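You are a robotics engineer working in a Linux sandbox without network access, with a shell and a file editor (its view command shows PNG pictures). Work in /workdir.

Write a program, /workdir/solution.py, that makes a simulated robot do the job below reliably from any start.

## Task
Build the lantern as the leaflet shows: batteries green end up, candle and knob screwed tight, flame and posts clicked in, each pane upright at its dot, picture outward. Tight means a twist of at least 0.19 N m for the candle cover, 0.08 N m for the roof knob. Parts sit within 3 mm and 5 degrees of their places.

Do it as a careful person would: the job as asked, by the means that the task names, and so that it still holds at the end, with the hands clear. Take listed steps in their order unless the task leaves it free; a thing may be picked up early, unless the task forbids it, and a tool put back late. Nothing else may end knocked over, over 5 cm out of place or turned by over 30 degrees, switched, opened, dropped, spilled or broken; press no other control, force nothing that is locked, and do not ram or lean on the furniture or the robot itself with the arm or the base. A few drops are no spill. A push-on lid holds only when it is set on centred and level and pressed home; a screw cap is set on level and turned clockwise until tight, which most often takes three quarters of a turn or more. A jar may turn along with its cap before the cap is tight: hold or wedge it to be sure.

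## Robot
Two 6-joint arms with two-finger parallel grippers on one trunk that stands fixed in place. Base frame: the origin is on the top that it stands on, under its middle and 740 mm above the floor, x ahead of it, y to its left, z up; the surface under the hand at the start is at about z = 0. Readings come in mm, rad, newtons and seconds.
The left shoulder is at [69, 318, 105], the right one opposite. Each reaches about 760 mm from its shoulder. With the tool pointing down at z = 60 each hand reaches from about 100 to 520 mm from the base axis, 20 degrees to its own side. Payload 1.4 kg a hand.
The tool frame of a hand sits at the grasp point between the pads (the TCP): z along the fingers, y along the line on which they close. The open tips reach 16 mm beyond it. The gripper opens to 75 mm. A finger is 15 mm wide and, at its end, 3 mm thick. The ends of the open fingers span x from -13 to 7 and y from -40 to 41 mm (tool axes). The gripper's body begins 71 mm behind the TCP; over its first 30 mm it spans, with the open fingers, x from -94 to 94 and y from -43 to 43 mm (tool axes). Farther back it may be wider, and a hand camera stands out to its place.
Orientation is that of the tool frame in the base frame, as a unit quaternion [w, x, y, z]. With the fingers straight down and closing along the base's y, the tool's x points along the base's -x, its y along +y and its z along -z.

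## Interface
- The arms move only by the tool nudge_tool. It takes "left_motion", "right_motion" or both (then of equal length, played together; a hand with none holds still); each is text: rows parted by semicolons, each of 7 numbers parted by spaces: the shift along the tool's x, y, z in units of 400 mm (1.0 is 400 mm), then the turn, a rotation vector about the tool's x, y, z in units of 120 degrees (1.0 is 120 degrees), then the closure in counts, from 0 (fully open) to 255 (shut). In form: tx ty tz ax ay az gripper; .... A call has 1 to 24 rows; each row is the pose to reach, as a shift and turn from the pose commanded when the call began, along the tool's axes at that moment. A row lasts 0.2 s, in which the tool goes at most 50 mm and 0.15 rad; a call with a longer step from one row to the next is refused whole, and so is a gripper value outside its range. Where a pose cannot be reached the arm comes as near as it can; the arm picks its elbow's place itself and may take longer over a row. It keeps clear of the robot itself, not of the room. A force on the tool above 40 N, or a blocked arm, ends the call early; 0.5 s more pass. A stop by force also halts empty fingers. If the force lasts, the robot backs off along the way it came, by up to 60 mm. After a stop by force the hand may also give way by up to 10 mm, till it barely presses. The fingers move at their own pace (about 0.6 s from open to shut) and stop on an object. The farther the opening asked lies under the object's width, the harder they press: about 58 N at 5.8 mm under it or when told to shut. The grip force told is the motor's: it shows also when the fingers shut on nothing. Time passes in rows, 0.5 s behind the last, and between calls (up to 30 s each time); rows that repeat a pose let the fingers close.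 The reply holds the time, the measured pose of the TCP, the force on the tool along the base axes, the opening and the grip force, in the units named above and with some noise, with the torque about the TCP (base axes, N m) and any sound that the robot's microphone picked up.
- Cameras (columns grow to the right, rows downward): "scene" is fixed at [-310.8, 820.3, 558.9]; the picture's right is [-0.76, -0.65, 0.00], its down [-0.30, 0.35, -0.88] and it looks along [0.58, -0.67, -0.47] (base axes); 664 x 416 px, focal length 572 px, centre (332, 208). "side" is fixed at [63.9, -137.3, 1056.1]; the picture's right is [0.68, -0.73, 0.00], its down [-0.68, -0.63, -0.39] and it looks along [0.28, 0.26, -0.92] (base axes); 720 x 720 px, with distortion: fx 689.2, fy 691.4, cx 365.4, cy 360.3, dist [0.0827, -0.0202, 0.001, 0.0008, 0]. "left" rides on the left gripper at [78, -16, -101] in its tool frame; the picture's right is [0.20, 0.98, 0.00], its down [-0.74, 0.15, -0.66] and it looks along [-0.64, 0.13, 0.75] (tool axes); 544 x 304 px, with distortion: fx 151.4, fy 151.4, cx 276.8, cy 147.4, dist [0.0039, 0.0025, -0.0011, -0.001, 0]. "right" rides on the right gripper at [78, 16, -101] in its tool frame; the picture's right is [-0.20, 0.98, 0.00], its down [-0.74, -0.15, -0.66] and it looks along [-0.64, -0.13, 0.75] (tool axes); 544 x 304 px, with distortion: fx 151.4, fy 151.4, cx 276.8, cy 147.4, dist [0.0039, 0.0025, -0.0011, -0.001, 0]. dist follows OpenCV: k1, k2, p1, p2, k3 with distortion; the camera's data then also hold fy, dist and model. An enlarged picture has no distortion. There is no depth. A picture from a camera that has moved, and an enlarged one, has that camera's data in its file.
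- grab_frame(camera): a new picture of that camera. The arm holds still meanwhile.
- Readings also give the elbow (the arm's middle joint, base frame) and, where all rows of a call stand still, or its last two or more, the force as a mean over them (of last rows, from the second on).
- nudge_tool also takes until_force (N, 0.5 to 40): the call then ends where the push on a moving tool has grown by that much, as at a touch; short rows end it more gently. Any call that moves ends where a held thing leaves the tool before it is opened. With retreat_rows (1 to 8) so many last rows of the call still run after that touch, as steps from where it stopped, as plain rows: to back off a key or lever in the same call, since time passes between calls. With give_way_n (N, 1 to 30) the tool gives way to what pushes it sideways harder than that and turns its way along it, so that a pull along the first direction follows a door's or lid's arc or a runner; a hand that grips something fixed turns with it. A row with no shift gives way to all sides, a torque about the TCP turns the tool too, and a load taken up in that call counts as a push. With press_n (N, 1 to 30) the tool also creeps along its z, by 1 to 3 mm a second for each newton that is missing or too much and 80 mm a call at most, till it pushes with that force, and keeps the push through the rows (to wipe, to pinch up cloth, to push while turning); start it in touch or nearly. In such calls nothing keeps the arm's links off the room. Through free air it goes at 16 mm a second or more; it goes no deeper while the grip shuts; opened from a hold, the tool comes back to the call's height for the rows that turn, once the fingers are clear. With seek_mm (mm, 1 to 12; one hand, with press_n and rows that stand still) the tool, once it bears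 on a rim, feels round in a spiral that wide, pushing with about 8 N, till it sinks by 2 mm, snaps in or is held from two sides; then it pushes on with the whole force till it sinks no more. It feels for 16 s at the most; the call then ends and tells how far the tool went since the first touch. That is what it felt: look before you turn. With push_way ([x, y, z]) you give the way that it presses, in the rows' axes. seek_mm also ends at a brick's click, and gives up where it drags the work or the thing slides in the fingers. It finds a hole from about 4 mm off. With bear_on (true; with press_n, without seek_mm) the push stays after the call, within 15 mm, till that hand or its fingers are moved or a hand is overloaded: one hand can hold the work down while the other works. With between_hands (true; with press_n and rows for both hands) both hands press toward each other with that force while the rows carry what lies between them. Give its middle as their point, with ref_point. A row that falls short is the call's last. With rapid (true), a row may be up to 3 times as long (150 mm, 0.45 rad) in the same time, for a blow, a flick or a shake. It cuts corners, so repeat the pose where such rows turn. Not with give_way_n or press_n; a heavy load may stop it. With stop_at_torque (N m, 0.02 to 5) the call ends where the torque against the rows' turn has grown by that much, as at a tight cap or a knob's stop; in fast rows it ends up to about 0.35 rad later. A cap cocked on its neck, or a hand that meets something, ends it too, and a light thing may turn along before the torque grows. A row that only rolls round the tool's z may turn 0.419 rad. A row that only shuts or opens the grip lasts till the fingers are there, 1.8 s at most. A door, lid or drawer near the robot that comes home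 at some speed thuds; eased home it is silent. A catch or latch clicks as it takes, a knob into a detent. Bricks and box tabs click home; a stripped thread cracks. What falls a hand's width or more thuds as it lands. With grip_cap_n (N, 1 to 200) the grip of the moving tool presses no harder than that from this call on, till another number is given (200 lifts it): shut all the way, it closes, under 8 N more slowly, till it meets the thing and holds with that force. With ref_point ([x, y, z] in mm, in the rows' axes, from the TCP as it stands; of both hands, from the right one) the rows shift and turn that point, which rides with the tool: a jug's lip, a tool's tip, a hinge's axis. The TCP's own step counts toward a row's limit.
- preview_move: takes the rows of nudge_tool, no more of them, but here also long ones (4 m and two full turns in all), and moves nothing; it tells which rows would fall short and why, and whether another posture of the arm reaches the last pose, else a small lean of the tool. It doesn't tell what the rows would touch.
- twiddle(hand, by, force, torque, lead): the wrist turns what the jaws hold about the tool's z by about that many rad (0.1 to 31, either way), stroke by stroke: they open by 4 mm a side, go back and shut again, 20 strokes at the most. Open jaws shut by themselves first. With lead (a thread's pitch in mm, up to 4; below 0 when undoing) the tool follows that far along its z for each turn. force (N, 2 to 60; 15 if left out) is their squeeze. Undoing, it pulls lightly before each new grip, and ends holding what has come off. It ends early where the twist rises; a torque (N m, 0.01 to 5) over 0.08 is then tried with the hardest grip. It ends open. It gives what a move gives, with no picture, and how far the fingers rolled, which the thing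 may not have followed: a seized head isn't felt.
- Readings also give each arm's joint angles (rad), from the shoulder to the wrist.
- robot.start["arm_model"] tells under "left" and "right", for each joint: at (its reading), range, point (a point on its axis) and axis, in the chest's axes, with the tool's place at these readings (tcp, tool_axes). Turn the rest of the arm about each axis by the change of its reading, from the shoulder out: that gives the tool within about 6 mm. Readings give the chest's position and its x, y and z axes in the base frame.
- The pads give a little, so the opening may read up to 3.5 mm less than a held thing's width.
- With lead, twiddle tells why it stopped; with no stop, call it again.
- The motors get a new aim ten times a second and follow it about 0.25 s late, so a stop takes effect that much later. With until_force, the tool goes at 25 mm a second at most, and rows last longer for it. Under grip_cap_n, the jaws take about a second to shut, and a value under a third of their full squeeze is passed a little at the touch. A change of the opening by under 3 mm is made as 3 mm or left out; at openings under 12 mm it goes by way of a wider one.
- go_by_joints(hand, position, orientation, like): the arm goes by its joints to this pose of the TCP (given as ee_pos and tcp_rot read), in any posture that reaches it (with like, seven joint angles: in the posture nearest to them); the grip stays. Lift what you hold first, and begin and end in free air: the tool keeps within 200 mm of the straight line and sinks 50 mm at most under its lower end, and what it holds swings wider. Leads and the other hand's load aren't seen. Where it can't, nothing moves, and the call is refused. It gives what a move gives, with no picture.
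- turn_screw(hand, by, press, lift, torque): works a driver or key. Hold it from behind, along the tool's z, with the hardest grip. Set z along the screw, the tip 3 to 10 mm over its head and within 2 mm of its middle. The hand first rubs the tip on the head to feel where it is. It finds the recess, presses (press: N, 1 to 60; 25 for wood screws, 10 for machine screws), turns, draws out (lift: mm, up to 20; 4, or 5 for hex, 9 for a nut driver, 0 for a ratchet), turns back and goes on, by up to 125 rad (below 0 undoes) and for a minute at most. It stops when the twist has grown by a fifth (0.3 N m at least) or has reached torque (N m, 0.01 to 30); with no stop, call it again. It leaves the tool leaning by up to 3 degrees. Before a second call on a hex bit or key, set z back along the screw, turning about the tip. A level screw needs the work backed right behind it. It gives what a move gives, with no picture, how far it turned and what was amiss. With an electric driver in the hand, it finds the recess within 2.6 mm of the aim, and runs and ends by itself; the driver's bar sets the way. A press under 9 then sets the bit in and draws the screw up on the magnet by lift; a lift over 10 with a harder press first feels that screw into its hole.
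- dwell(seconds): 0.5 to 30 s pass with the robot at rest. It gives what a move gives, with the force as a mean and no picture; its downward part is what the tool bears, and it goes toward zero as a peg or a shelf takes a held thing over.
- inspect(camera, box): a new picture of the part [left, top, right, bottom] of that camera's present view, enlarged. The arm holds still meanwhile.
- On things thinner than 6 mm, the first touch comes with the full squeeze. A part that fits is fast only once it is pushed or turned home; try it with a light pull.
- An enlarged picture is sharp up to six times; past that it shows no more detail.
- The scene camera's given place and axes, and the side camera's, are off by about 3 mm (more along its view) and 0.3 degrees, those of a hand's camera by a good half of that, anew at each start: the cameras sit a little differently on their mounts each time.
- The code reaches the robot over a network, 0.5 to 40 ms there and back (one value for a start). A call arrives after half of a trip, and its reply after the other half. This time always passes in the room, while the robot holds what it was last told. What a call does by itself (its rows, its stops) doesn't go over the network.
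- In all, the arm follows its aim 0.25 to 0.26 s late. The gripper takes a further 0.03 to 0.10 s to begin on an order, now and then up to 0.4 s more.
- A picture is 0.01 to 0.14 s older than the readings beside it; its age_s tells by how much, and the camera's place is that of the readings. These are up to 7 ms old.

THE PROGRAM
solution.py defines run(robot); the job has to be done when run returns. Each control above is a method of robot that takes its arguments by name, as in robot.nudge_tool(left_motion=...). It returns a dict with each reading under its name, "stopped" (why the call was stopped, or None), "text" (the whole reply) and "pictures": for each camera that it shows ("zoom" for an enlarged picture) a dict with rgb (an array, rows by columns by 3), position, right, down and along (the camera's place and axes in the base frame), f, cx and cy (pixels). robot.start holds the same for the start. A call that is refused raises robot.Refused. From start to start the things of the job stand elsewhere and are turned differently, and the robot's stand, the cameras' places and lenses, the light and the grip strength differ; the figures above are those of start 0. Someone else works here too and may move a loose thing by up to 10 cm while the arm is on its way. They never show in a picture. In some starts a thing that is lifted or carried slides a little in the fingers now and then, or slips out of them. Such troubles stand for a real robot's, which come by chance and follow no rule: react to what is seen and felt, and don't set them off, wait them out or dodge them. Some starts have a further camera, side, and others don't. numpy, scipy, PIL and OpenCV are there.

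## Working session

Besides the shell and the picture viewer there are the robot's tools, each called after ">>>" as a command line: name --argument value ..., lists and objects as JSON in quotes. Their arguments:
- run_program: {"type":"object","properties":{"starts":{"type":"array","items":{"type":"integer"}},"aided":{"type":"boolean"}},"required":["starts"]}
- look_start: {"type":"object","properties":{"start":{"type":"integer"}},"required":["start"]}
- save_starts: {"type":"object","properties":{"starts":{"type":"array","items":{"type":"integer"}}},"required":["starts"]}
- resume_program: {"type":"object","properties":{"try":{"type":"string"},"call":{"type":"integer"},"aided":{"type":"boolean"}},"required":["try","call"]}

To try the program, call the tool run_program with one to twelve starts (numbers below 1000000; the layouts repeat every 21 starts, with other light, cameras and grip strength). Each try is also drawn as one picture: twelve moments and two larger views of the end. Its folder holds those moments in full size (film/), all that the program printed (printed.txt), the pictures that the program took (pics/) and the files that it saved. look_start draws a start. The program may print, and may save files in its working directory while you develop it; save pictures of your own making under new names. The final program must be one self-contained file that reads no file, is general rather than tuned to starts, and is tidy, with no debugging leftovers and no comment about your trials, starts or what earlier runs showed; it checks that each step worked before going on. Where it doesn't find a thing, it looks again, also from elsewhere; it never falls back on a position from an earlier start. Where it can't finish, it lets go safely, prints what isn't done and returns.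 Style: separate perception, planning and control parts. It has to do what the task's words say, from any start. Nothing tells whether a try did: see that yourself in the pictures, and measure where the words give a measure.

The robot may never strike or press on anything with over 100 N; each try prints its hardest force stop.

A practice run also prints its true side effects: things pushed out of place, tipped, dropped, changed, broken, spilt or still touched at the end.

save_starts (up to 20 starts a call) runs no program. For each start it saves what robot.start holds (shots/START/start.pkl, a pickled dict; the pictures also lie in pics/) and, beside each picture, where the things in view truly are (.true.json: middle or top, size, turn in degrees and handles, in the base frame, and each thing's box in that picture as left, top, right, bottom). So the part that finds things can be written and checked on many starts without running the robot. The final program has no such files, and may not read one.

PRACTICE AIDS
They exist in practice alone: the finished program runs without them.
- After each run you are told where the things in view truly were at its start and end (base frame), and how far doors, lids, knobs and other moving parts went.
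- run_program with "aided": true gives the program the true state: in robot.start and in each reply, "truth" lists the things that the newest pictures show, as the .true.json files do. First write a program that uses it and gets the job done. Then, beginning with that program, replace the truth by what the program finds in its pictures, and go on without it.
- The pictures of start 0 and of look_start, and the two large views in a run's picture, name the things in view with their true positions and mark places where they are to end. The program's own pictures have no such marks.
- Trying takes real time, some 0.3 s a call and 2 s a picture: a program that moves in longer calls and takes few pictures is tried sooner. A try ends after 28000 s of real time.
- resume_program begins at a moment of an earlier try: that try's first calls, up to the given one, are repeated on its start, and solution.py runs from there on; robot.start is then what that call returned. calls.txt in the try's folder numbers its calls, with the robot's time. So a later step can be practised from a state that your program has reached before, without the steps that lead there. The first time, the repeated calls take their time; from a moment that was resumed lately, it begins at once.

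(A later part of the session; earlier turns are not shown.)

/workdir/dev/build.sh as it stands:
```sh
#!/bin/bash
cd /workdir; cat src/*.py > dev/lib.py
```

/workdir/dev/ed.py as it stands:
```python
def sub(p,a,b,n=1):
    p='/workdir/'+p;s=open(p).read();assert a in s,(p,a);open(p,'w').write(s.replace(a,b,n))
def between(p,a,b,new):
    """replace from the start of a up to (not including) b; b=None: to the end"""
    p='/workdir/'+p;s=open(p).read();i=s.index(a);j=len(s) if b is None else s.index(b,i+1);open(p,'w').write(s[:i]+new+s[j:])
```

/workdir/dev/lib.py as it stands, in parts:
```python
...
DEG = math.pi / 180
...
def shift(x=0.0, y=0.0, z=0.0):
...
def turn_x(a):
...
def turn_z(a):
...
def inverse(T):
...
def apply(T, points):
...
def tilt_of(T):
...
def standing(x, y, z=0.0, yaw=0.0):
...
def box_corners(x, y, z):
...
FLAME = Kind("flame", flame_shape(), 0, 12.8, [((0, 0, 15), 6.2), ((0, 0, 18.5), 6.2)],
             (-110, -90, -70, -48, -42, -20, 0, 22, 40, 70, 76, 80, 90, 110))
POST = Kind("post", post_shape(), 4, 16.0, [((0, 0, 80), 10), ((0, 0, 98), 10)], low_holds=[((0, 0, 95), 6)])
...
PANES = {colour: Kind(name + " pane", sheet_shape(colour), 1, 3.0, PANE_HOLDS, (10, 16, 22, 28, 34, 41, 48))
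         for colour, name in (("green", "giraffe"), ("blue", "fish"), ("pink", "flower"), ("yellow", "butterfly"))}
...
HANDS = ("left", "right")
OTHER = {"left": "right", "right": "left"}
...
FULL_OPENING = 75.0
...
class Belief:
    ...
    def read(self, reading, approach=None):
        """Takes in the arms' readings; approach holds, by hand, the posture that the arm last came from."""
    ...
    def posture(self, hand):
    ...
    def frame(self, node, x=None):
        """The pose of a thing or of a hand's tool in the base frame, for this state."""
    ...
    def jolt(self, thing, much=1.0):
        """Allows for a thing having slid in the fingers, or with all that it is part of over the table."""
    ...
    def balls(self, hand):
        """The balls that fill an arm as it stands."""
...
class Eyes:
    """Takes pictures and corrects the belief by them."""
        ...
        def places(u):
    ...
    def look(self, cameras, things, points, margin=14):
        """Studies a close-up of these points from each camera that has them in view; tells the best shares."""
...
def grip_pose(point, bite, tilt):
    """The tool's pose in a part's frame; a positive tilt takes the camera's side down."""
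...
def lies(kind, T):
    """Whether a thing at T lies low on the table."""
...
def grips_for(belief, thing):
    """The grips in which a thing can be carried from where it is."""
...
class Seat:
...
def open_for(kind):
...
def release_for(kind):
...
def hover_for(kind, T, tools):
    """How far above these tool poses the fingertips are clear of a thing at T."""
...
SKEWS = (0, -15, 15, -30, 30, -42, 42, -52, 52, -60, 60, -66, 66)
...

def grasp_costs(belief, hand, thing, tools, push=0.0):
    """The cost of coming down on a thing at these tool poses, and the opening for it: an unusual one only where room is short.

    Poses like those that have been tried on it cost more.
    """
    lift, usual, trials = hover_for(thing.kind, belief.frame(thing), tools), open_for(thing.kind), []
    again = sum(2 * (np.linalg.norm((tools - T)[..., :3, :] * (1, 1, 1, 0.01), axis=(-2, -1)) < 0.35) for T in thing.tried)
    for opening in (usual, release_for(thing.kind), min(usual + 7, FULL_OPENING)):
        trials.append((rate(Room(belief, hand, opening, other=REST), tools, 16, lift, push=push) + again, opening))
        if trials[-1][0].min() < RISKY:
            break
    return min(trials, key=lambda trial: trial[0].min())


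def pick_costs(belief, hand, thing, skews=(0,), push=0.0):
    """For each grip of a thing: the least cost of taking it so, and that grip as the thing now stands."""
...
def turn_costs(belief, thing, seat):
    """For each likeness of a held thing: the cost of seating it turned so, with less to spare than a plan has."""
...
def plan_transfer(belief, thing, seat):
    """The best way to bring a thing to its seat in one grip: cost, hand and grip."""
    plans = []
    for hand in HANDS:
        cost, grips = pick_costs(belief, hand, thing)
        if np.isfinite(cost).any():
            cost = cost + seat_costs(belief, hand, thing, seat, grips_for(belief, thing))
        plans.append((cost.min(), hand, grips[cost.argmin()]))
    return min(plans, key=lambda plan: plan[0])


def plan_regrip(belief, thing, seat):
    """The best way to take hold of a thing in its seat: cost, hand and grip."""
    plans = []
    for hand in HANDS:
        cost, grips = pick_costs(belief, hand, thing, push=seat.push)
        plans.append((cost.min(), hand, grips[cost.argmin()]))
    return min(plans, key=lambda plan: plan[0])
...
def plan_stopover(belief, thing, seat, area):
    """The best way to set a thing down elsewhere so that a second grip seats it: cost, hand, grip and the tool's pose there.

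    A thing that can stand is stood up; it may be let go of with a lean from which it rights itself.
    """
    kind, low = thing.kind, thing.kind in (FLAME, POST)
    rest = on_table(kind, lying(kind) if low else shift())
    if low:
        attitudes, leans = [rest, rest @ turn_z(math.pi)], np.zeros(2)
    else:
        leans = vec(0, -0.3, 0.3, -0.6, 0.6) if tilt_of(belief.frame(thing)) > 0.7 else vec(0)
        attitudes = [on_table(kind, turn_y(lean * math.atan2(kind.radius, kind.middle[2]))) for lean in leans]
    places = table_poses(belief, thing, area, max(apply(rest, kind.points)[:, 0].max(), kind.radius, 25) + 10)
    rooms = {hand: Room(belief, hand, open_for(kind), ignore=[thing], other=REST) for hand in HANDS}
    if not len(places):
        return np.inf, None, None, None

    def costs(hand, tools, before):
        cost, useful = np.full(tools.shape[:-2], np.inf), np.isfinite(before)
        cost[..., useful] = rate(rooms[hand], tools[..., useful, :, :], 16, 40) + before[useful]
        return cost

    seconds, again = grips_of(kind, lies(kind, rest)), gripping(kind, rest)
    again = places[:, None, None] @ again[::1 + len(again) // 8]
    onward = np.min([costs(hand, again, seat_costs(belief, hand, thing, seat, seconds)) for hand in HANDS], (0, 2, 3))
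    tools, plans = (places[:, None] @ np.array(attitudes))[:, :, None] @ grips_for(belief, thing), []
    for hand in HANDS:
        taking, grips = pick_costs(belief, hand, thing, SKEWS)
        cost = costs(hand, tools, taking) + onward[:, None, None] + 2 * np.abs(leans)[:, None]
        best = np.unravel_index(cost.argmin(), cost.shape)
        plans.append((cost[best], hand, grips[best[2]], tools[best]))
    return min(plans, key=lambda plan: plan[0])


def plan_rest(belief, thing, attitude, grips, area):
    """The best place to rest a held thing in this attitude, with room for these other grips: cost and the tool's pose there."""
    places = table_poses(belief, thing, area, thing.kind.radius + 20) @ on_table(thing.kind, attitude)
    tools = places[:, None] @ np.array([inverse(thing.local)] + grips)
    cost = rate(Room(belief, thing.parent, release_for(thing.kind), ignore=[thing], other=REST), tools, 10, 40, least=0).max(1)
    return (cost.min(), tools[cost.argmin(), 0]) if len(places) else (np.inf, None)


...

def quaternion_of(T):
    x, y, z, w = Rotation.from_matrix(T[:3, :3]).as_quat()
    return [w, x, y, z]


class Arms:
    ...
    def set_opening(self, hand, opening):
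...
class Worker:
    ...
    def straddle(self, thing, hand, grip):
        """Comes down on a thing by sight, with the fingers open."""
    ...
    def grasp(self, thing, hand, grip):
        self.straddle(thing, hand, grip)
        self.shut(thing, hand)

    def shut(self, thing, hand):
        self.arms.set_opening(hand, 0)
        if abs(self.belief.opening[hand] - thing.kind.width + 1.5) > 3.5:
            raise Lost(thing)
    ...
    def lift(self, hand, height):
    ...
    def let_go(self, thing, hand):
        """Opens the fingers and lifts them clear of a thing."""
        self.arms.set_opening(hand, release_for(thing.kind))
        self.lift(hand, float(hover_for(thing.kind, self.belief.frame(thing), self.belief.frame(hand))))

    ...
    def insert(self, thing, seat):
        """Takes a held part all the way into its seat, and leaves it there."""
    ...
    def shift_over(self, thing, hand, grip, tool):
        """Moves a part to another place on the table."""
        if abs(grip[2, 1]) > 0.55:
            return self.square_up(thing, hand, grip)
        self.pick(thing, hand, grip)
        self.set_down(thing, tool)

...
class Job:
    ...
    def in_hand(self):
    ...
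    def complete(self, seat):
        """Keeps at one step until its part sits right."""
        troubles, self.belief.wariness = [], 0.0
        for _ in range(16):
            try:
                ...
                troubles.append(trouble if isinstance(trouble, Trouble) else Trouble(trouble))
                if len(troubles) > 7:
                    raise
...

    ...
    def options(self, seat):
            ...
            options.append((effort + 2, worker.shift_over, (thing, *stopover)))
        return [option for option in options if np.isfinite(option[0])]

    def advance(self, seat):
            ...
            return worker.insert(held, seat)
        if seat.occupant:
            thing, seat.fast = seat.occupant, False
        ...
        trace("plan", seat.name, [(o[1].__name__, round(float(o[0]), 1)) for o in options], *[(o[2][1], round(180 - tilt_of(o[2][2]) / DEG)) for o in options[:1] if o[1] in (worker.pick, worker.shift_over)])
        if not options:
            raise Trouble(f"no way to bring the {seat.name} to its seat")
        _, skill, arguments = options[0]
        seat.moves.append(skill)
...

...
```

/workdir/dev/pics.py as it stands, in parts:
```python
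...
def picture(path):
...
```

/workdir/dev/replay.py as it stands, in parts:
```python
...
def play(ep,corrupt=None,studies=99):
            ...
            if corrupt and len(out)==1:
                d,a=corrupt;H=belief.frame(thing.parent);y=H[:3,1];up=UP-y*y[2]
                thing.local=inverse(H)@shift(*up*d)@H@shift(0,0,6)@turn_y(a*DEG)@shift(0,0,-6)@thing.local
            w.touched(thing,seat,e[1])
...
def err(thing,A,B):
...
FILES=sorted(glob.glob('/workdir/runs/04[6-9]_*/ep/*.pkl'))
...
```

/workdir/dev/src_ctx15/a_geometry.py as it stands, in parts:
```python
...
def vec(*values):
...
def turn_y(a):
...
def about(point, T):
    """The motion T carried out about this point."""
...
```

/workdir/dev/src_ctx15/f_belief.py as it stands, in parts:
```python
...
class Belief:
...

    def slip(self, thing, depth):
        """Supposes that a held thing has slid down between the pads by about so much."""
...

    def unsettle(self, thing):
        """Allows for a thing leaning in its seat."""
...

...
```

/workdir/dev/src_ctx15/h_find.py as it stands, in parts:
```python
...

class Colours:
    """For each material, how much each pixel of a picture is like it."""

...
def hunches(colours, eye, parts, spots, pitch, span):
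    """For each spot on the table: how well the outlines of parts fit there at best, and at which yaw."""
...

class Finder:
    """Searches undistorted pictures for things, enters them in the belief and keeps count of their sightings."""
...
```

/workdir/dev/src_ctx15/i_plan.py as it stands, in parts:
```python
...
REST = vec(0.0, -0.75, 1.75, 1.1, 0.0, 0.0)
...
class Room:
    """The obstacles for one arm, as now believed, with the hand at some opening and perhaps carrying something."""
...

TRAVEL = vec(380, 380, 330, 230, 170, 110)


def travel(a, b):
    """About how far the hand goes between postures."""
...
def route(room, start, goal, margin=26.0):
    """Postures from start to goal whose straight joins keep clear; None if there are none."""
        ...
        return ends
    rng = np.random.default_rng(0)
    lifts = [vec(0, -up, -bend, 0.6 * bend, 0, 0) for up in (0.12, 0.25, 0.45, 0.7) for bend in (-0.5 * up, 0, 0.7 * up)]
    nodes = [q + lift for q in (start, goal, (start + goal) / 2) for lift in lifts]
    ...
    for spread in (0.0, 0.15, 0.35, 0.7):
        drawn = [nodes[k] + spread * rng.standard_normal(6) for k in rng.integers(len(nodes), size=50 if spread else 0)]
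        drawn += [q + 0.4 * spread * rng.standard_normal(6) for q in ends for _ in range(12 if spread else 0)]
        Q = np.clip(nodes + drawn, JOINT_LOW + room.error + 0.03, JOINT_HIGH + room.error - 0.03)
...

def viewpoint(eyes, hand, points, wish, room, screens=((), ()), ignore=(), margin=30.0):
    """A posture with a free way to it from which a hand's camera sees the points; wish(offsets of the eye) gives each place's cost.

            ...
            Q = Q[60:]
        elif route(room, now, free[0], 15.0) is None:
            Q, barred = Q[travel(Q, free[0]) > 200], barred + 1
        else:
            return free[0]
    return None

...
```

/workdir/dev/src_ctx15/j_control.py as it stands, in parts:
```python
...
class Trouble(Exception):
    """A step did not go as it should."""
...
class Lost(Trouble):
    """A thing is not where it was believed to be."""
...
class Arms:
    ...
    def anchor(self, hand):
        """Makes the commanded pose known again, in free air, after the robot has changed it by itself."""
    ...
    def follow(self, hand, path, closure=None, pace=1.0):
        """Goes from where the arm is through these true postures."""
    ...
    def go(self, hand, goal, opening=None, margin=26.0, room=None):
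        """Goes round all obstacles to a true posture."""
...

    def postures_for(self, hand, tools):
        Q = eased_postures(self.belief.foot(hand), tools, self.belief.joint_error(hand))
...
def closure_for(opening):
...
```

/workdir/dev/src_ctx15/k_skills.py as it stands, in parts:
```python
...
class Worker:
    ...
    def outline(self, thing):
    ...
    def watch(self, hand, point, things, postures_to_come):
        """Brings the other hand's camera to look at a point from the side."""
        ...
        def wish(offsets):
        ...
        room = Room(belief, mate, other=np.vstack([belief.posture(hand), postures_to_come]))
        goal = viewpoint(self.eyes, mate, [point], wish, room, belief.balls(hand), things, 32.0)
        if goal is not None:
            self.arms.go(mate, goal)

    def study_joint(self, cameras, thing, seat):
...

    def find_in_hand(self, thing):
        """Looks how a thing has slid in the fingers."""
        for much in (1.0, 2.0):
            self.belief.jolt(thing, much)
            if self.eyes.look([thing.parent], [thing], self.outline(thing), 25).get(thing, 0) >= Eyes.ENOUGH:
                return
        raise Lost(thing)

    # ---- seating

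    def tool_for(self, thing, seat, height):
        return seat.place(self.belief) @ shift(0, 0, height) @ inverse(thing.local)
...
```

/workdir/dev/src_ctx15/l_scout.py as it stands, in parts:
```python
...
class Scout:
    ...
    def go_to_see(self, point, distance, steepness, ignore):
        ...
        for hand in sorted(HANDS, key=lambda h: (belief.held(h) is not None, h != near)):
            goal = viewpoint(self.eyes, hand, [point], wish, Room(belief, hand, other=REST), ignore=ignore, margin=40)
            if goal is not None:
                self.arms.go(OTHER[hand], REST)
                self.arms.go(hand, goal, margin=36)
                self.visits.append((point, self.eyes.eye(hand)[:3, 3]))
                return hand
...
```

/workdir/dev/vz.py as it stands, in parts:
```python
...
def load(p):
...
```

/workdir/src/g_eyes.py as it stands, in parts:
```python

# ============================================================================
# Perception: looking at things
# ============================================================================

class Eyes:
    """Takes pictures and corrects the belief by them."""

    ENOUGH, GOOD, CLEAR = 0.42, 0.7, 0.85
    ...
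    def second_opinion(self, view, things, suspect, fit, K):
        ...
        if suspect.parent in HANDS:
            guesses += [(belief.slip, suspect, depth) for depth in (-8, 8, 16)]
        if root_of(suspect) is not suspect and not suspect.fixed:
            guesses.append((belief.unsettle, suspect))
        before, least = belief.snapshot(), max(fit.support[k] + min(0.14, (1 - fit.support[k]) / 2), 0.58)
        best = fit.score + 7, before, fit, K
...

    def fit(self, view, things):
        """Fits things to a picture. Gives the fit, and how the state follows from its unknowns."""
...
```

```bash
cd /workdir && python - <<'E'
import sys;sys.path.insert(0,'dev')
from ed import sub,between
sub('dev/replay.py',"d,a=corrupt;H=","d,a,*sd=corrupt;H=")
sub('dev/replay.py',"shift(*up*d)@H","shift(*(up*d+np.cross(y,up)*sum(sd)))@H")
E
cat > dev/replay4.py <<'E'
from replay import *
from multiprocessing import Pool
R=pickle.load(open('/workdir/dev/refs.pkl','rb'))
F=[f for f in FILES if sys.argv[1] in f.split('/')[-1] and f in R][::int(sys.argv[2])]
C=eval(sys.argv[3])
def job(a):
    f,c=a;ep=pickle.load(open(f,'rb'));t=time.process_time();thing,out,sh=play(ep,c,4);return [err(thing,o,R[f][0][-1]) for o in (out[1:]+out[-1:]*4)[:4]],sh,time.process_time()-t
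J=[(f,tuple(v*s for v,s in zip(c,(1,(-1)**k,(-1)**(k//2))))) for c in C for k,f in enumerate(F)]
res=Pool(2).map(job,J,2)
for i,c in enumerate(C):
    rs=res[i*len(F):(i+1)*len(F)];E=np.array([r[0] for r in rs]);print(c,len(rs),'bad after each look',(E>2.5).sum(0),'cpu %.1f'%np.mean([r[2] for r in rs]),'shares of bad',[r[1][2:] for r in rs if r[0][-1]>2.5][:6])
E
cd dev && time python replay4.py pane 3 "[(0,15,0),(0,30,0),(0,45,0),(0,0,15),(0,0,30),(10,20,0),(10,15,20)]"
```

```text
(0, 15, 0) 11 bad after each look [11  5  3  0] cpu 1.0 shares of bad []
(0, 30, 0) 11 bad after each look [11 10 10 10] cpu 1.7 shares of bad [[0.45, 0.2], [0.41, 0.16], [0.42, 0.13], [0.32, 0.19], [0.44, 0.12], [0.42, 0.17]]
(0, 45, 0) 11 bad after each look [11 11 11 11] cpu 2.0 shares of bad [[0.36, 0.15], [0.5, 0.2], [0.33, 0.06], [0.38, 0.19], [0.31, 0.03], [0.59, 0.14]]
(0, 0, 15) 11 bad after each look [11  2  2  1] cpu 1.0 shares of bad [[0.94, 0.53]]
(0, 0, 30) 11 bad after each look [11 11 11 11] cpu 1.8 shares of bad [[0.63, 0.47], [0.44, 0.37], [0.52, 0.27], [0.41, 0.08], [0.35, 0.28], [0.38, 0.35]]
(10, 20, 0) 11 bad after each look [11  8  7  5] cpu 1.4 shares of bad [[0.35, 0.1], [0.46, 0.11], [0.56, 0.64], [0.51, 0.12], [0.56, 0.38]]
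(10, 15, 20) 11 bad after each look [11  9  9  9] cpu 1.9 shares of bad [[0.95, 0.08], [0.37, 0.19], [0.35, 0.03], [0.31, 0.12], [0.4, 0.17], [0.33, 0.11]]
real	1m2.048s
user	2m0.363s
sys	0m0.506s
```

```bash
cd /workdir && python - <<'E'
import sys,re;sys.path.insert(0,'dev')
from ed import sub,between
s=open('src/h_find.py').read()
a=s.index('class Colours:');b=s.index('class Finder:')
block=s[a:b];open('src/h_find.py','w').write(s[:a]+s[b:])
e=open('src/e_fit.py').read()
e+='''

# ============================================================================
# Perception: a rough search by colours
# ============================================================================

'''+block.rstrip('\n')+'\n'
open('src/e_fit.py','w').write(e)
sub('src/g_eyes.py','''for depth in (-8, 8, 16)]
''','''for depth in (-8, 8, 16)]
            if suspect.kind in PANES.values():
                guesses.append((self.search_grip, view, suspect))
''')
sub('src/g_eyes.py','''    def fit(self, view, things):''','''    def search_grip(self, view, thing):
        """Supposes that a held thing has slid and turned between the pads to where its colours best suit a picture."""
        pads, spots = shift(0, 0, 6) @ turn_x(math.pi / 2), box_corners(range(-42, 43, 6), range(-42, 43, 6), (0,))
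        eye, T = inverse(self.belief.frame(thing.parent) @ pads) @ self.eye(view.camera), turn_z(-1) @ inverse(pads) @ thing.local
        scores, yaws = hunches(Colours(view), eye, [(thing.kind, T)], spots, 5, 2)
        thing.local = pads @ standing(*spots[scores.argmax()], yaws[scores.argmax()]) @ T
        self.belief.jolt(thing)

    def fit(self, view, things):''')
E
dev/build.sh; cd dev && time python replay4.py pane 3 "[(0,15,0),(0,30,0),(0,45,0),(0,0,15),(0,0,30),(10,20,0),(10,15,20)]"
```

```text
(0, 15, 0) 11 bad after each look [11  1  0  0] cpu 1.0 shares of bad []
(0, 30, 0) 11 bad after each look [11  0  0  0] cpu 1.2 shares of bad []
(0, 45, 0) 11 bad after each look [11  1  0  0] cpu 1.3 shares of bad []
(0, 0, 15) 11 bad after each look [11  1  0  0] cpu 1.1 shares of bad []
(0, 0, 30) 11 bad after each look [11  1  0  0] cpu 1.3 shares of bad []
(10, 20, 0) 11 bad after each look [11  1  0  0] cpu 1.2 shares of bad []
(10, 15, 20) 11 bad after each look [11  0  0  0] cpu 1.4 shares of bad []
real	0m48.205s
user	1m34.421s
sys	0m0.489s
```

```bash
cd /workdir/dev && t(){ python replay4.py post 4 "[(0,0,0),(8,5,0),(0,20,0),(10,30,0)]"; python replay4.py battery 3 "[(0,0,0),(6,5,0),(0,25,0),(3,40,0)]";python replay4.py frame 1 "[(0,0,0),(0,15,0),(0,30,0),(0,5,15)]";python replay4.py roof 1 "[(0,15,0),(0,30,0)]";python replay4.py cover 1 "[(0,20,0),(5,35,0)]"; }; t | cut -c1-70; cp lib.py /tmp/lib_keep.py; sed -i 's/            if suspect.kind in PANES.values():/            if view.camera == OTHER[suspect.parent]:/' lib.py; echo; t | cut -c1-70; cp /tmp/lib_keep.py lib.py
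```

```text
(0, 0, 0) 8 bad after each look [0 0 0 0] cpu 0.3 shares of bad []
(8, 5, 0) 8 bad after each look [0 0 0 0] cpu 0.4 shares of bad []
(0, 20, 0) 8 bad after each look [7 7 2 2] cpu 0.6 shares of bad [[0.6
(10, 30, 0) 8 bad after each look [8 7 5 5] cpu 0.8 shares of bad [[0.
(0, 0, 0) 8 bad after each look [1 0 0 0] cpu 0.3 shares of bad []
(6, 5, 0) 8 bad after each look [3 1 0 0] cpu 0.4 shares of bad []
(0, 25, 0) 8 bad after each look [8 4 2 2] cpu 0.7 shares of bad [[0.7
(3, 40, 0) 8 bad after each look [8 8 8 8] cpu 1.0 shares of bad [[0.3
(0, 0, 0) 8 bad after each look [0 0 0 0] cpu 0.6 shares of bad []
(0, 15, 0) 8 bad after each look [0 0 0 0] cpu 1.0 shares of bad []
(0, 30, 0) 8 bad after each look [7 7 6 5] cpu 3.0 shares of bad [[0.3
(0, 5, 15) 8 bad after each look [0 0 0 0] cpu 1.1 shares of bad []
(0, 15, 0) 8 bad after each look [0 0 0 0] cpu 1.1 shares of bad []
(0, 30, 0) 8 bad after each look [7 7 6 5] cpu 5.3 shares of bad [[0.3
(0, 20, 0) 8 bad after each look [4 2 1 0] cpu 0.5 shares of bad []
(5, 35, 0) 8 bad after each look [8 8 6 6] cpu 1.2 shares of bad [[0.1

(0, 0, 0) 8 bad after each look [0 0 0 0] cpu 0.4 shares of bad []
(8, 5, 0) 8 bad after each look [0 0 0 0] cpu 0.5 shares of bad []
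(0, 20, 0) 8 bad after each look [7 7 2 2] cpu 0.8 shares of bad [[0.6
(10, 30, 0) 8 bad after each look [8 7 5 5] cpu 1.0 shares of bad [[0.
(0, 0, 0) 8 bad after each look [1 0 0 0] cpu 0.3 shares of bad []
(6, 5, 0) 8 bad after each look [3 0 0 0] cpu 0.4 shares of bad []
(0, 25, 0) 8 bad after each look [8 3 1 1] cpu 0.8 shares of bad [[0.3
(3, 40, 0) 8 bad after each look [8 4 3 2] cpu 0.9 shares of bad [[-1,
(0, 0, 0) 8 bad after each look [0 0 0 0] cpu 0.6 shares of bad []
(0, 15, 0) 8 bad after each look [0 0 0 0] cpu 1.1 shares of bad []
(0, 30, 0) 8 bad after each look [7 1 0 0] cpu 2.0 shares of bad []
(0, 5, 15) 8 bad after each look [0 0 0 0] cpu 1.2 shares of bad []
(0, 15, 0) 8 bad after each look [0 0 0 0] cpu 1.1 shares of bad []
(0, 30, 0) 8 bad after each look [7 3 0 0] cpu 3.1 shares of bad []
(0, 20, 0) 8 bad after each look [4 0 0 0] cpu 0.5 shares of bad []
(5, 35, 0) 8 bad after each look [8 0 0 0] cpu 0.8 shares of bad []
```

```bash
cd /workdir && python - <<'E'
import sys,re;sys.path.insert(0,'dev')
from ed import sub,between
sub('src/g_eyes.py','''            guesses += [(belief.slip, suspect, depth) for depth in (-8, 8, 16)]
            if suspect.kind in PANES.values():
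                guesses.append((self.search_grip, view, suspect))
''','''            guesses += [(belief.slip, suspect, depth) for depth in (-8, 8, 16)]
            if view.camera == OTHER[suspect.parent]:
                guesses += [(belief.slip, suspect, 4, angle) for angle in (-0.4, 0.4)] + [(self.search_grip, view, suspect)]
''')
between('src/f_belief.py','    def slip(self','    def unsettle','''    def slip(self, thing, depth, angle=0.0):
        """Supposes that a held thing has slid down and turned between the pads by about so much."""
        down = -self.frame(thing.parent)[2, :3] * (1, 0, 1)
        thing.local = about(vec(0, 0, 6), turn_y(angle)) @ shift(*down * depth) @ thing.local
        self.jolt(thing)

''')
E
sed -n '/def slip/,/def shake/p' src/f_belief.py; grep -n "def about" -A4 src/a_geometry.py; dev/build.sh; cd dev;  python replay4.py post 2 "[(0,0,0),(8,5,0),(0,20,0),(10,30,0)]"; python replay4.py battery 3 "[(0,0,0),(6,5,0),(0,25,0),(3,40,0)]"; python replay4.py flame 1 "[(0,0,0),(3,5,0),(0,25,0),(3,40,0)]"; python replay4.py knob 1 "[(0,0,0),(3,5,0),(0,25,0),(3,40,0)]"
```

```text
    def slip(self, thing, depth, angle=0.0):
        """Supposes that a held thing has slid down and turned between the pads by about so much."""
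        down = -self.frame(thing.parent)[2, :3] * (1, 0, 1)
        thing.local = about(vec(0, 0, 6), turn_y(angle)) @ shift(*down * depth) @ thing.local
        self.jolt(thing)

    def unsettle(self, thing):
        """Allows for a thing leaning in its seat."""
        self.loosen(thing, spreads(0.8, 2, 0.09, 0.05))

    def shake(self, hand):
135:def about(point, T):
136-    """The motion T carried out about this point."""
137-    return shift(*point) @ T @ shift(*-np.asarray(point, float))
138-
139-
(0, 0, 0) 16 bad after each look [0 0 0 0] cpu 0.4 shares of bad []
(8, 5, 0) 16 bad after each look [3 1 0 0] cpu 0.6 shares of bad []
(0, 20, 0) 16 bad after each look [14 10  4  3] cpu 0.8 shares of bad [[0.69, 0.9], [0.71, 0.81], [0.65, 0.25]]
(10, 30, 0) 16 bad after each look [16  8  4  3] cpu 0.9 shares of bad [[0.55, 0.38], [0.32, -1], [0.17, -1]]
(0, 0, 0) 8 bad after each look [1 0 0 0] cpu 0.3 shares of bad []
(6, 5, 0) 8 bad after each look [3 0 0 0] cpu 0.5 shares of bad []
(0, 25, 0) 8 bad after each look [8 1 0 0] cpu 0.8 shares of bad []
(3, 40, 0) 8 bad after each look [8 5 2 2] cpu 1.1 shares of bad [[-1, 0.04], [0.23, 0.71]]
(0, 0, 0) 8 bad after each look [0 0 0 0] cpu 0.7 shares of bad []
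(3, 5, 0) 8 bad after each look [0 0 0 0] cpu 1.1 shares of bad []
(0, 25, 0) 8 bad after each look [6 2 2 2] cpu 1.4 shares of bad [[0.63], [0.32, 0.07]]
(3, 40, 0) 8 bad after each look [8 2 2 2] cpu 1.3 shares of bad [[0.62], [0.26, 0.0]]
(0, 0, 0) 8 bad after each look [0 0 0 0] cpu 0.2 shares of bad []
(3, 5, 0) 8 bad after each look [0 0 0 0] cpu 0.5 shares of bad []
(0, 25, 0) 8 bad after each look [2 1 0 0] cpu 0.6 shares of bad []
(3, 40, 0) 8 bad after each look [8 3 3 2] cpu 0.9 shares of bad [[0.61, 0.55], [0.48, -1]]
```

```bash
cd /workdir && sed -n '/FORCED/,$p' runs/064_start213/log.txt | grep -v "sight\|hunch\|bearings" | cut -c1-150 | head -20; grep -n "room=" src/*.py; grep -n "\.go(" src/*.py | cut -c1-150; ls runs/064_start213/cp
```

```text
     TROUBLE FORCED DROP ('top frame', 'stay')
  c142 t83.4 nudge_tool left rows1  pos [481.4, -76.4, 32.5] F [0.5, -0.6, -0.9] M [-0.01, 0.01, 0.04] w 32.9 0.1  
  c143 t84.9 nudge_tool left rows5  pos [482.8, -77.5, 77.8] F [3.8, -3.9, 1.4] M [0.0, 0.02, 0.01] w 32.9 0.1  
  c144 t85.8 nudge_tool left rows1  pos [482.5, -77.6, 77.5] F [-1.5, 2.6, -0.4] M [-0.01, -0.02, -0.01] w 0.0 41.9  
     TROUBLE top frame Dropped('the top frame has slipped out of the fingers')
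feel_loads:2256 < play:2246 < play:69 < set_opening:2358 < take_up:15 < pick:2520 < advance:3071 < complete:3001
=== CP 144 t86 real86 cpu24 trouble
  c145 t86.7 nudge_tool left rows1  pos [482.8, -77.3, 77.5] F [-2.0, 1.5, -0.4] M [-0.02, 0.01, 0.0] w 14.1 0.0  
  c146 t91.0 nudge_tool left rows18  pos [261.2, 298.7, 326.8] F [0.4, -1.9, 2.7] M [-0.04, -0.04, 0.09] w 14.1 0.1  
  c147 t93.7 nudge_tool right rows11  pos [359.2, -142.0, 201.8] F [-0.1, -1.0, 2.3] M [-0.05, 0.08, 0.0] w 75.1 0.1  
  c157 t96.8 nudge_tool left rows1  pos [261.2, 298.6, 326.9] F [0.9, -1.6, 2.0] M [-0.03, 0.0, 0.0] w 14.1 0.1  
  c158 t103.7 nudge_tool right rows20  pos [457.9, -53.5, 267.0] F [-1.2, -3.5, -2.3] M [0.02, -0.01, 0.01] w 75.1 0.0  
     plan top frame [('pick', 0.5)] ['right' '42']
  c168 t106.3 nudge_tool right rows9  pos [446.8, -155.7, 80.8] F [-0.2, 0.2, 0.5] M [0.01, 0.0, 0.02] w 44.0 0.0  
  v0169_011 right f328 top frame:0.96 n [108] chi 0.8
  c170 t107.1 nudge_tool right rows1  pos [445.4, -154.4, 72.1] F [0.4, -1.4, 2.6] M [-0.04, 0.12, 0.06] w 44.0 0.0  
  v0171_012 right f341 top frame:0.89 n [109] chi 0.1
  c172 t108.1 nudge_tool right rows2  pos [445.5, -153.0, 54.8] F [0.8, 0.9, 1.5] M [0.0, 0.07, 0.0] w 44.0 0.0  
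  v0173_013 right f215 top frame:0.88 n [128] chi 1.1
  c174 t109.2 nudge_tool right rows3  pos [445.1, -154.4, 45.7] F [-0.2, 0.3, 0.7] M [0.0, 0.04, 0.04] w 44.0 0.1  
src/j_control.py:115:    def go(self, hand, goal, opening=None, margin=26.0, room=None):
src/k_skills.py:44:            self.arms.go(mate, goal)
src/k_skills.py:99:            self.arms.go(OTHER[hand], REST)
src/k_skills.py:100:        self.arms.go(hand, goal, opening)
src/l_scout.py:28:                arms.go(hand, posture * vec(SIDE[hand], 1, 1, 1, SIDE[hand], SIDE[hand]), margin=36)
src/l_scout.py:32:            arms.go(hand, REST)
src/l_scout.py:66:                self.arms.go(OTHER[hand], REST)
src/l_scout.py:67:                self.arms.go(hand, goal, margin=36)
src/l_scout.py:104:                    self.arms.go(hand, REST)
src/m_job.py:185:            for move in (self.worker.withdraw, self.unload, lambda h: self.arms.go(h, REST)):
144.pkl
```

```bash
cd /workdir && python - <<'E'
import sys,re;sys.path.insert(0,'dev')
from ed import sub,between
# --- routes
sub('src/i_plan.py','''TRAVEL = vec(380, 380, 330, 230, 170, 110)
''','''TRAVEL = vec(380, 380, 330, 230, 170, 110)
DICE = np.random.default_rng(0)
''')
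sub('src/i_plan.py','''    rng = np.random.default_rng(0)
    lifts''','''    lifts''')
sub('src/i_plan.py','spread * rng.standard_normal(6) for k in rng.integers','spread * DICE.standard_normal(6) for k in DICE.integers')
sub('src/i_plan.py','spread * rng.standard_normal(6) for q','spread * DICE.standard_normal(6) for q')
sub('src/i_plan.py','def viewpoint(','def way_to_see(')
sub('src/i_plan.py',"A posture with a free way to it from which a hand's camera sees the points; wish(offsets of the eye) gives each place's cost.",
 "A route to a posture from which a hand's camera sees the points, or None; wish(offsets of the eye) gives each place's cost.")
sub('src/i_plan.py','''        elif route(room, now, free[0], 15.0) is None:
            Q, barred = Q[travel(Q, free[0]) > 200], barred + 1
        else:
            return free[0]
''','''        elif (way := route(room, now, free[0], 15.0)) is None:
            Q, barred = Q[travel(Q, free[0]) > 200], barred + 1
        else:
            return way
''')
between('src/j_control.py','    def go(self','    def postures_for','''    def go(self, hand, goal, opening=None, margin=26.0, known=None):
        """Goes round all obstacles to a true posture; by a known, narrow route if no roomy one is found."""
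        belief = self.belief
        if opening is None and travel(belief.posture(hand), goal) < 1:
            return
        room = Room(belief, hand, max(belief.opening[hand], opening or 0))
        for share in (1.0, 0.6, 0.3):
            path = known if share < 0.5 and known is not None else route(room, belief.posture(hand), goal, margin * share)
            if path is not None:
                self.anchor(hand)
                return self.follow(hand, path[1:], None if opening is None else closure_for(opening), 0.5 + share / 2)
        raise Trouble(f"no free way for the {hand} arm")

''')
sub('src/k_skills.py','''        goal = viewpoint(self.eyes, mate, [point], wish, room, belief.balls(hand), things, 32.0)
        if goal is not None:
            self.arms.go(mate, goal)
''','''        way = way_to_see(self.eyes, mate, [point], wish, room, belief.balls(hand), things, 32.0)
        if way is not None:
            self.arms.go(mate, way[-1], known=way)
''')
sub('src/l_scout.py','''            goal = viewpoint(self.eyes, hand, [point], wish, Room(belief, hand, other=REST), ignore=ignore, margin=40)
            if goal is not None:
                self.arms.go(OTHER[hand], REST)
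                self.arms.go(hand, goal, margin=36)
''','''            way = way_to_see(self.eyes, hand, [point], wish, Room(belief, hand, other=REST), ignore=ignore, margin=40)
            if way is not None:
                self.arms.go(OTHER[hand], REST)
                self.arms.go(hand, way[-1], margin=36, known=way)
''')
# --- looking at a held thing from the side
between('src/k_skills.py','    def find_in_hand','    # ---- seating','''    def find_in_hand(self, thing):
        """Looks with both hands' cameras how a thing has slid in the fingers."""
        hand = thing.parent
        self.watch(hand, self.outline(thing)[-1], [thing], np.zeros((0, 6)))
        for much, least in ((0.2, Eyes.GOOD), (1.0, Eyes.ENOUGH), (2.0, Eyes.ENOUGH)):
            self.belief.jolt(thing, much)
            if self.eyes.look([OTHER[hand], hand], [thing], self.outline(thing), 25).get(thing, 0) >= least:
                return
        raise Lost(thing)

''')
E
sed -n '/^class Kind/,$p' src/b_shape.py; sed -n '1,166p' src/d_robot.py | grep -n "def pad_point" -A8; grep -n "def finger_shape" -A22 src/d_robot.py
```

```text
class Kind:
    """A sort of thing: its shape, how many turns about z leave it alike (0: any), and its width in a grip.

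    A hold is a point of it between the pads, which close along its y, and how far that point
    lies inside the fingers' outline. The low holds and tilts are for when it lies on the table.
    """

    def __init__(self, name, shape, folds=1, width=0.0, holds=(), tilts=(0, 12, 22, 32, 42),
                 low_holds=(), low_tilts=(-75, -65, -55, -45, 45, 55, 65, 75), skin=0.4):
        self.name, self.shape, self.folds, self.width, self.skin = name, shape, folds, width, skin
        self.holds, self.tilts = holds, tilts
        self.low_holds, self.low_tilts = (low_holds, low_tilts) if low_holds else (holds, tilts)
        corners = np.vstack([solid.corners for solid in shape.solids])
        self.low, self.high = corners.min(0), corners.max(0)
        self.middle = (self.low + self.high) / 2
        self.corners = box_corners(*zip(self.low, self.high))
        self.radius = float(np.linalg.norm(corners[:, :2], axis=1).max())
        seams = np.vstack([solid.seams for solid in shape.solids])
        share = np.linspace(0, 1, 15)[:, None, None]
        points = np.vstack([corners, (seams[:, 0] * share + seams[:, 1] * (1 - share)).reshape(-1, 3)])
        self.points = points[np.unique(np.round(points / max(7.0, self.radius / 5)), axis=0, return_index=True)[1]]
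133:def pad_point(bite):
134-    """The point in the tool's frame that lies this far inside both long edges of the fingers."""
135-    return vec(7 - bite, 0, 28 - 2.414 * bite)
136-
137-
138-def hand_balls(hand, opening):
139-    """Balls (x, y, z, radius) in the tool's frame that fill the hand; the fingers' come first."""
140-    balls = []
141-    for z in (14.3, 9.5, 4, -2, -9, -17, -27, -38, -47):
117:def finger_shape(side, front=7.0, tip=16.0, t0=2.25, t1=7.3, z1=-13.1, t2=21.0, back=-4.6, back2=-50.3, in0=0.0, in2=1.5):
118-    """One finger, with its inner face at y = 0."""
119-    s = Shape()
120-    for levels in ((16, -14), (-14, -37, -45, -55)):
121-        s.body([(x, side * y, z) for z in levels for x in (7, finger_back(z)) for y in (0, finger_thickness(z))])
122-    faces = ("finger", "finger")
123-    for (ta, za), (tb, zb) in (((t0, tip - 1), (t1, z1)), ((t1, z1), (t2, -45))):
124-        s.line(vec(front, side * ta, za), vec(front, side * tb, zb), [(1, 0, 0), (0, side, 0)], faces, 12)
125-    s.line(vec(back, side * in0, tip), vec(back2, side * in2, -30), [(0, -side, 0), (-1, 0, 1)], faces, 20)
126-    return s
127-
128-
129-FINGER_KINDS = {side: Kind("finger", finger_shape(side), skin=1.0) for side in (-1, 1)}
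130-PALM = [Solid(box_corners((-98, 7), (-41, 41), (-83, -55)))]
131-
132-
133-def pad_point(bite):
134-    """The point in the tool's frame that lies this far inside both long edges of the fingers."""
135-    return vec(7 - bite, 0, 28 - 2.414 * bite)
136-
137-
138-def hand_balls(hand, opening):
139-    """Balls (x, y, z, radius) in the tool's frame that fill the hand; the fingers' come first."""
```

```bash
cd /workdir && python - <<'E'
import sys,re;sys.path.insert(0,'dev')
from ed import sub,between
sub('src/i_plan.py','''def grasp_costs(belief, hand, thing, tools, push=0.0):''','''def gripping_ends(kind, T):
    """The tool's poses that take a thing lying at T by its two ends."""
    middle = standing(*apply(T, kind.middle), math.atan2(T[1, 2], T[0, 2]))
    return np.array([middle @ turn_z(side * DEG) @ grip_pose((0, 0, 0), 6.5, tilt * DEG) for side in (-90, 90) for tilt in range(-20, 21, 5)])


def endwise(grips):
    return np.abs(grips[..., 2, 1]).min() > 0.97


def span_of(kind, grips):
    """How wide a kind is between the pads in these grips."""
    return kind.high[2] - kind.low[2] if endwise(grips) else kind.width


def grasp_costs(belief, hand, thing, tools, push=0.0):''')
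sub('src/i_plan.py','''    lift, usual, trials = hover_for(thing.kind, belief.frame(thing), tools), open_for(thing.kind), []
''','''    lift, trials = hover_for(thing.kind, belief.frame(thing), tools), []
''')
sub('src/i_plan.py','''    for opening in (usual, release_for(thing.kind), min(usual + 7, FULL_OPENING)):''',
'''    for opening in np.minimum(span_of(thing.kind, inverse(belief.frame(thing)) @ tools) + vec(18, 9, 25), FULL_OPENING):''')
between('src/i_plan.py','''    tools, plans = (places[:, None] @ np.array(attitudes))''','def plan_rest','''    plans = []
    for hand in HANDS:
        offers = [(*pick_costs(belief, hand, thing, SKEWS), [A @ grips_for(belief, thing) for A in attitudes])]
        if kind is FLAME and lies(kind, T):
            ends = gripping_ends(kind, T)
            offers.append((grasp_costs(belief, hand, thing, ends)[0] + 7, inverse(T) @ ends, [gripping_ends(kind, A) for A in attitudes]))
        for taking, grips, leaving in offers:
            tools = places[:, None, None] @ np.array(leaving)
            cost = costs(hand, tools, taking) + onward[:, None, None] + 2 * np.abs(leans)[:, None]
            best = np.unravel_index(cost.argmin(), cost.shape)
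            plans.append((cost[best], hand, grips[best[2]], tools[best]))
    return min(plans, key=lambda plan: plan[0])


''')
sub('src/i_plan.py',"    kind, low = thing.kind, thing.kind in (FLAME, POST)\n","    kind, T, low = thing.kind, belief.frame(thing), thing.kind in (FLAME, POST)\n")
sub('src/i_plan.py',"if tilt_of(belief.frame(thing)) > 0.7 else vec(0)","if tilt_of(T) > 0.7 else vec(0)")
sub('src/k_skills.py','''        self.straddle(thing, hand, grip)
        self.shut(thing, hand)

    def shut(self, thing, hand):
        self.arms.set_opening(hand, 0)
        if abs(self.belief.opening[hand] - thing.kind.width + 1.5) > 3.5:''','''        self.straddle(thing, hand, grip)
        self.shut(thing, hand, grip)

    def shut(self, thing, hand, grip):
        self.arms.set_opening(hand, 0)
        if abs(self.belief.opening[hand] - span_of(thing.kind, grip) + 1.5) > 3.5:''')
s=open('src/k_skills.py').read();assert s.count('self.shut(thing, hand)\n')==2
open('src/k_skills.py','w').write(s.replace('self.shut(thing, hand)\n','self.shut(thing, hand, self.grip)\n'))
sub('src/k_skills.py','''        self.arms.set_opening(hand, release_for(thing.kind))
        self.lift(''','''        self.arms.set_opening(hand, max(release_for(thing.kind), self.belief.opening[hand] + 8))
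        self.lift(''')
sub('src/k_skills.py',"        if abs(grip[2, 1]) > 0.55:\n","        if abs(grip[2, 1]) > 0.55 and not endwise(grip):\n")
sub('src/j_control.py','''def quaternion_of''','''class Stranded(Lost):
    """No move helps a thing on from where it is believed to be."""

    WORDS = "cannot be brought to its seat from where it is"


def quaternion_of''')
between('src/m_job.py','''        return [option for option in options if np.isfinite''','''        if seat.occupant:''','''        options = [option for option in options if np.isfinite(option[0])]
        if not options:
            raise Stranded(thing)
        return options

    def advance(self, seat):
        """Makes the next move toward filling a seat."""
        worker, held = self.worker, self.in_hand()
        if held and not np.isfinite(turn_costs(self.belief, held, seat)).any():
            worker.find_in_hand(held)
        if held and seat.moves[-2:] != [worker.insert] * 2 and np.isfinite(turn_costs(self.belief, held, seat)).any():
            seat.moves.append(worker.insert)
            return worker.insert(held, seat)
''')
sub('src/m_job.py','''        if not options:
            raise Trouble(f"no way to bring the {seat.name} to its seat")
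''','')
sub('src/m_job.py',"for _ in range(16):","for _ in range(24):")
sub('src/m_job.py',"len(troubles) > 7","len(troubles) > 11")
E
dev/build.sh; python -c "
import sys;sys.path.insert(0,'dev');import lib"; awk 'length>140' dev/lib.py | grep -v 'trace(' ; sed -n '/def advance/,/def mend/p' src/m_job.py
python - <<'E'
print({s:['cover','flame'] for s in (239,8,29,50,71,92)},file=open('/workdir/dev/drops.txt','w'))
E
cp dev/drop.py solution.py
```

```text
    return np.array([middle @ turn_z(side * DEG) @ grip_pose((0, 0, 0), 6.5, tilt * DEG) for side in (-90, 90) for tilt in range(-20, 21, 5)])
    def advance(self, seat):
        """Makes the next move toward filling a seat."""
        worker, held = self.worker, self.in_hand()
        if held and not np.isfinite(turn_costs(self.belief, held, seat)).any():
            worker.find_in_hand(held)
        if held and seat.moves[-2:] != [worker.insert] * 2 and np.isfinite(turn_costs(self.belief, held, seat)).any():
            seat.moves.append(worker.insert)
            return worker.insert(held, seat)
        if seat.occupant:
            thing, seat.fast = seat.occupant, False
            cost, hand, grip = plan_regrip(self.belief, thing, seat)
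            trace("again", seat.name, cost, worker.offset(thing, seat))
            if not np.isfinite(cost):
                raise Trouble(f"no grip on the {seat.name}")
            if worker.entered(seat):
                return worker.refit(thing, seat, hand, grip)
            worker.pick(thing, hand, grip)
            seat.occupant = None
            return None
        options = sorted(self.options(seat), key=lambda option: option[0] + 3 * seat.moves.count(option[1]))
        trace("plan", seat.name, [(o[1].__name__, round(float(o[0]), 1)) for o in options], *[(o[2][1], round(180 - tilt_of(o[2][2]) / DEG)) for o in options[:1] if o[1] in (worker.pick, worker.shift_over)])
        _, skill, arguments = options[0]
        seat.moves.append(skill)
        return skill(*arguments)

    def mend(self, trouble, seat):
```

```bash
cd /workdir && python - <<'E'
import sys,re;sys.path.insert(0,'dev')
from ed import sub,between
sub('src/i_plan.py','''    middle = standing(*apply(T, kind.middle), math.atan2(T[1, 2], T[0, 2]))
''','''    middle, tilts = standing(*apply(T, kind.middle), math.atan2(T[1, 2], T[0, 2])), np.arange(-20, 21, 5) * DEG
''')
sub('src/i_plan.py',"6.5, tilt * DEG) for side in (-90, 90) for tilt in range(-20, 21, 5)])","6.5, tilt) for side in (-90, 90) for tilt in tilts])")
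E
dev/build.sh
```

```text
(no output)
```

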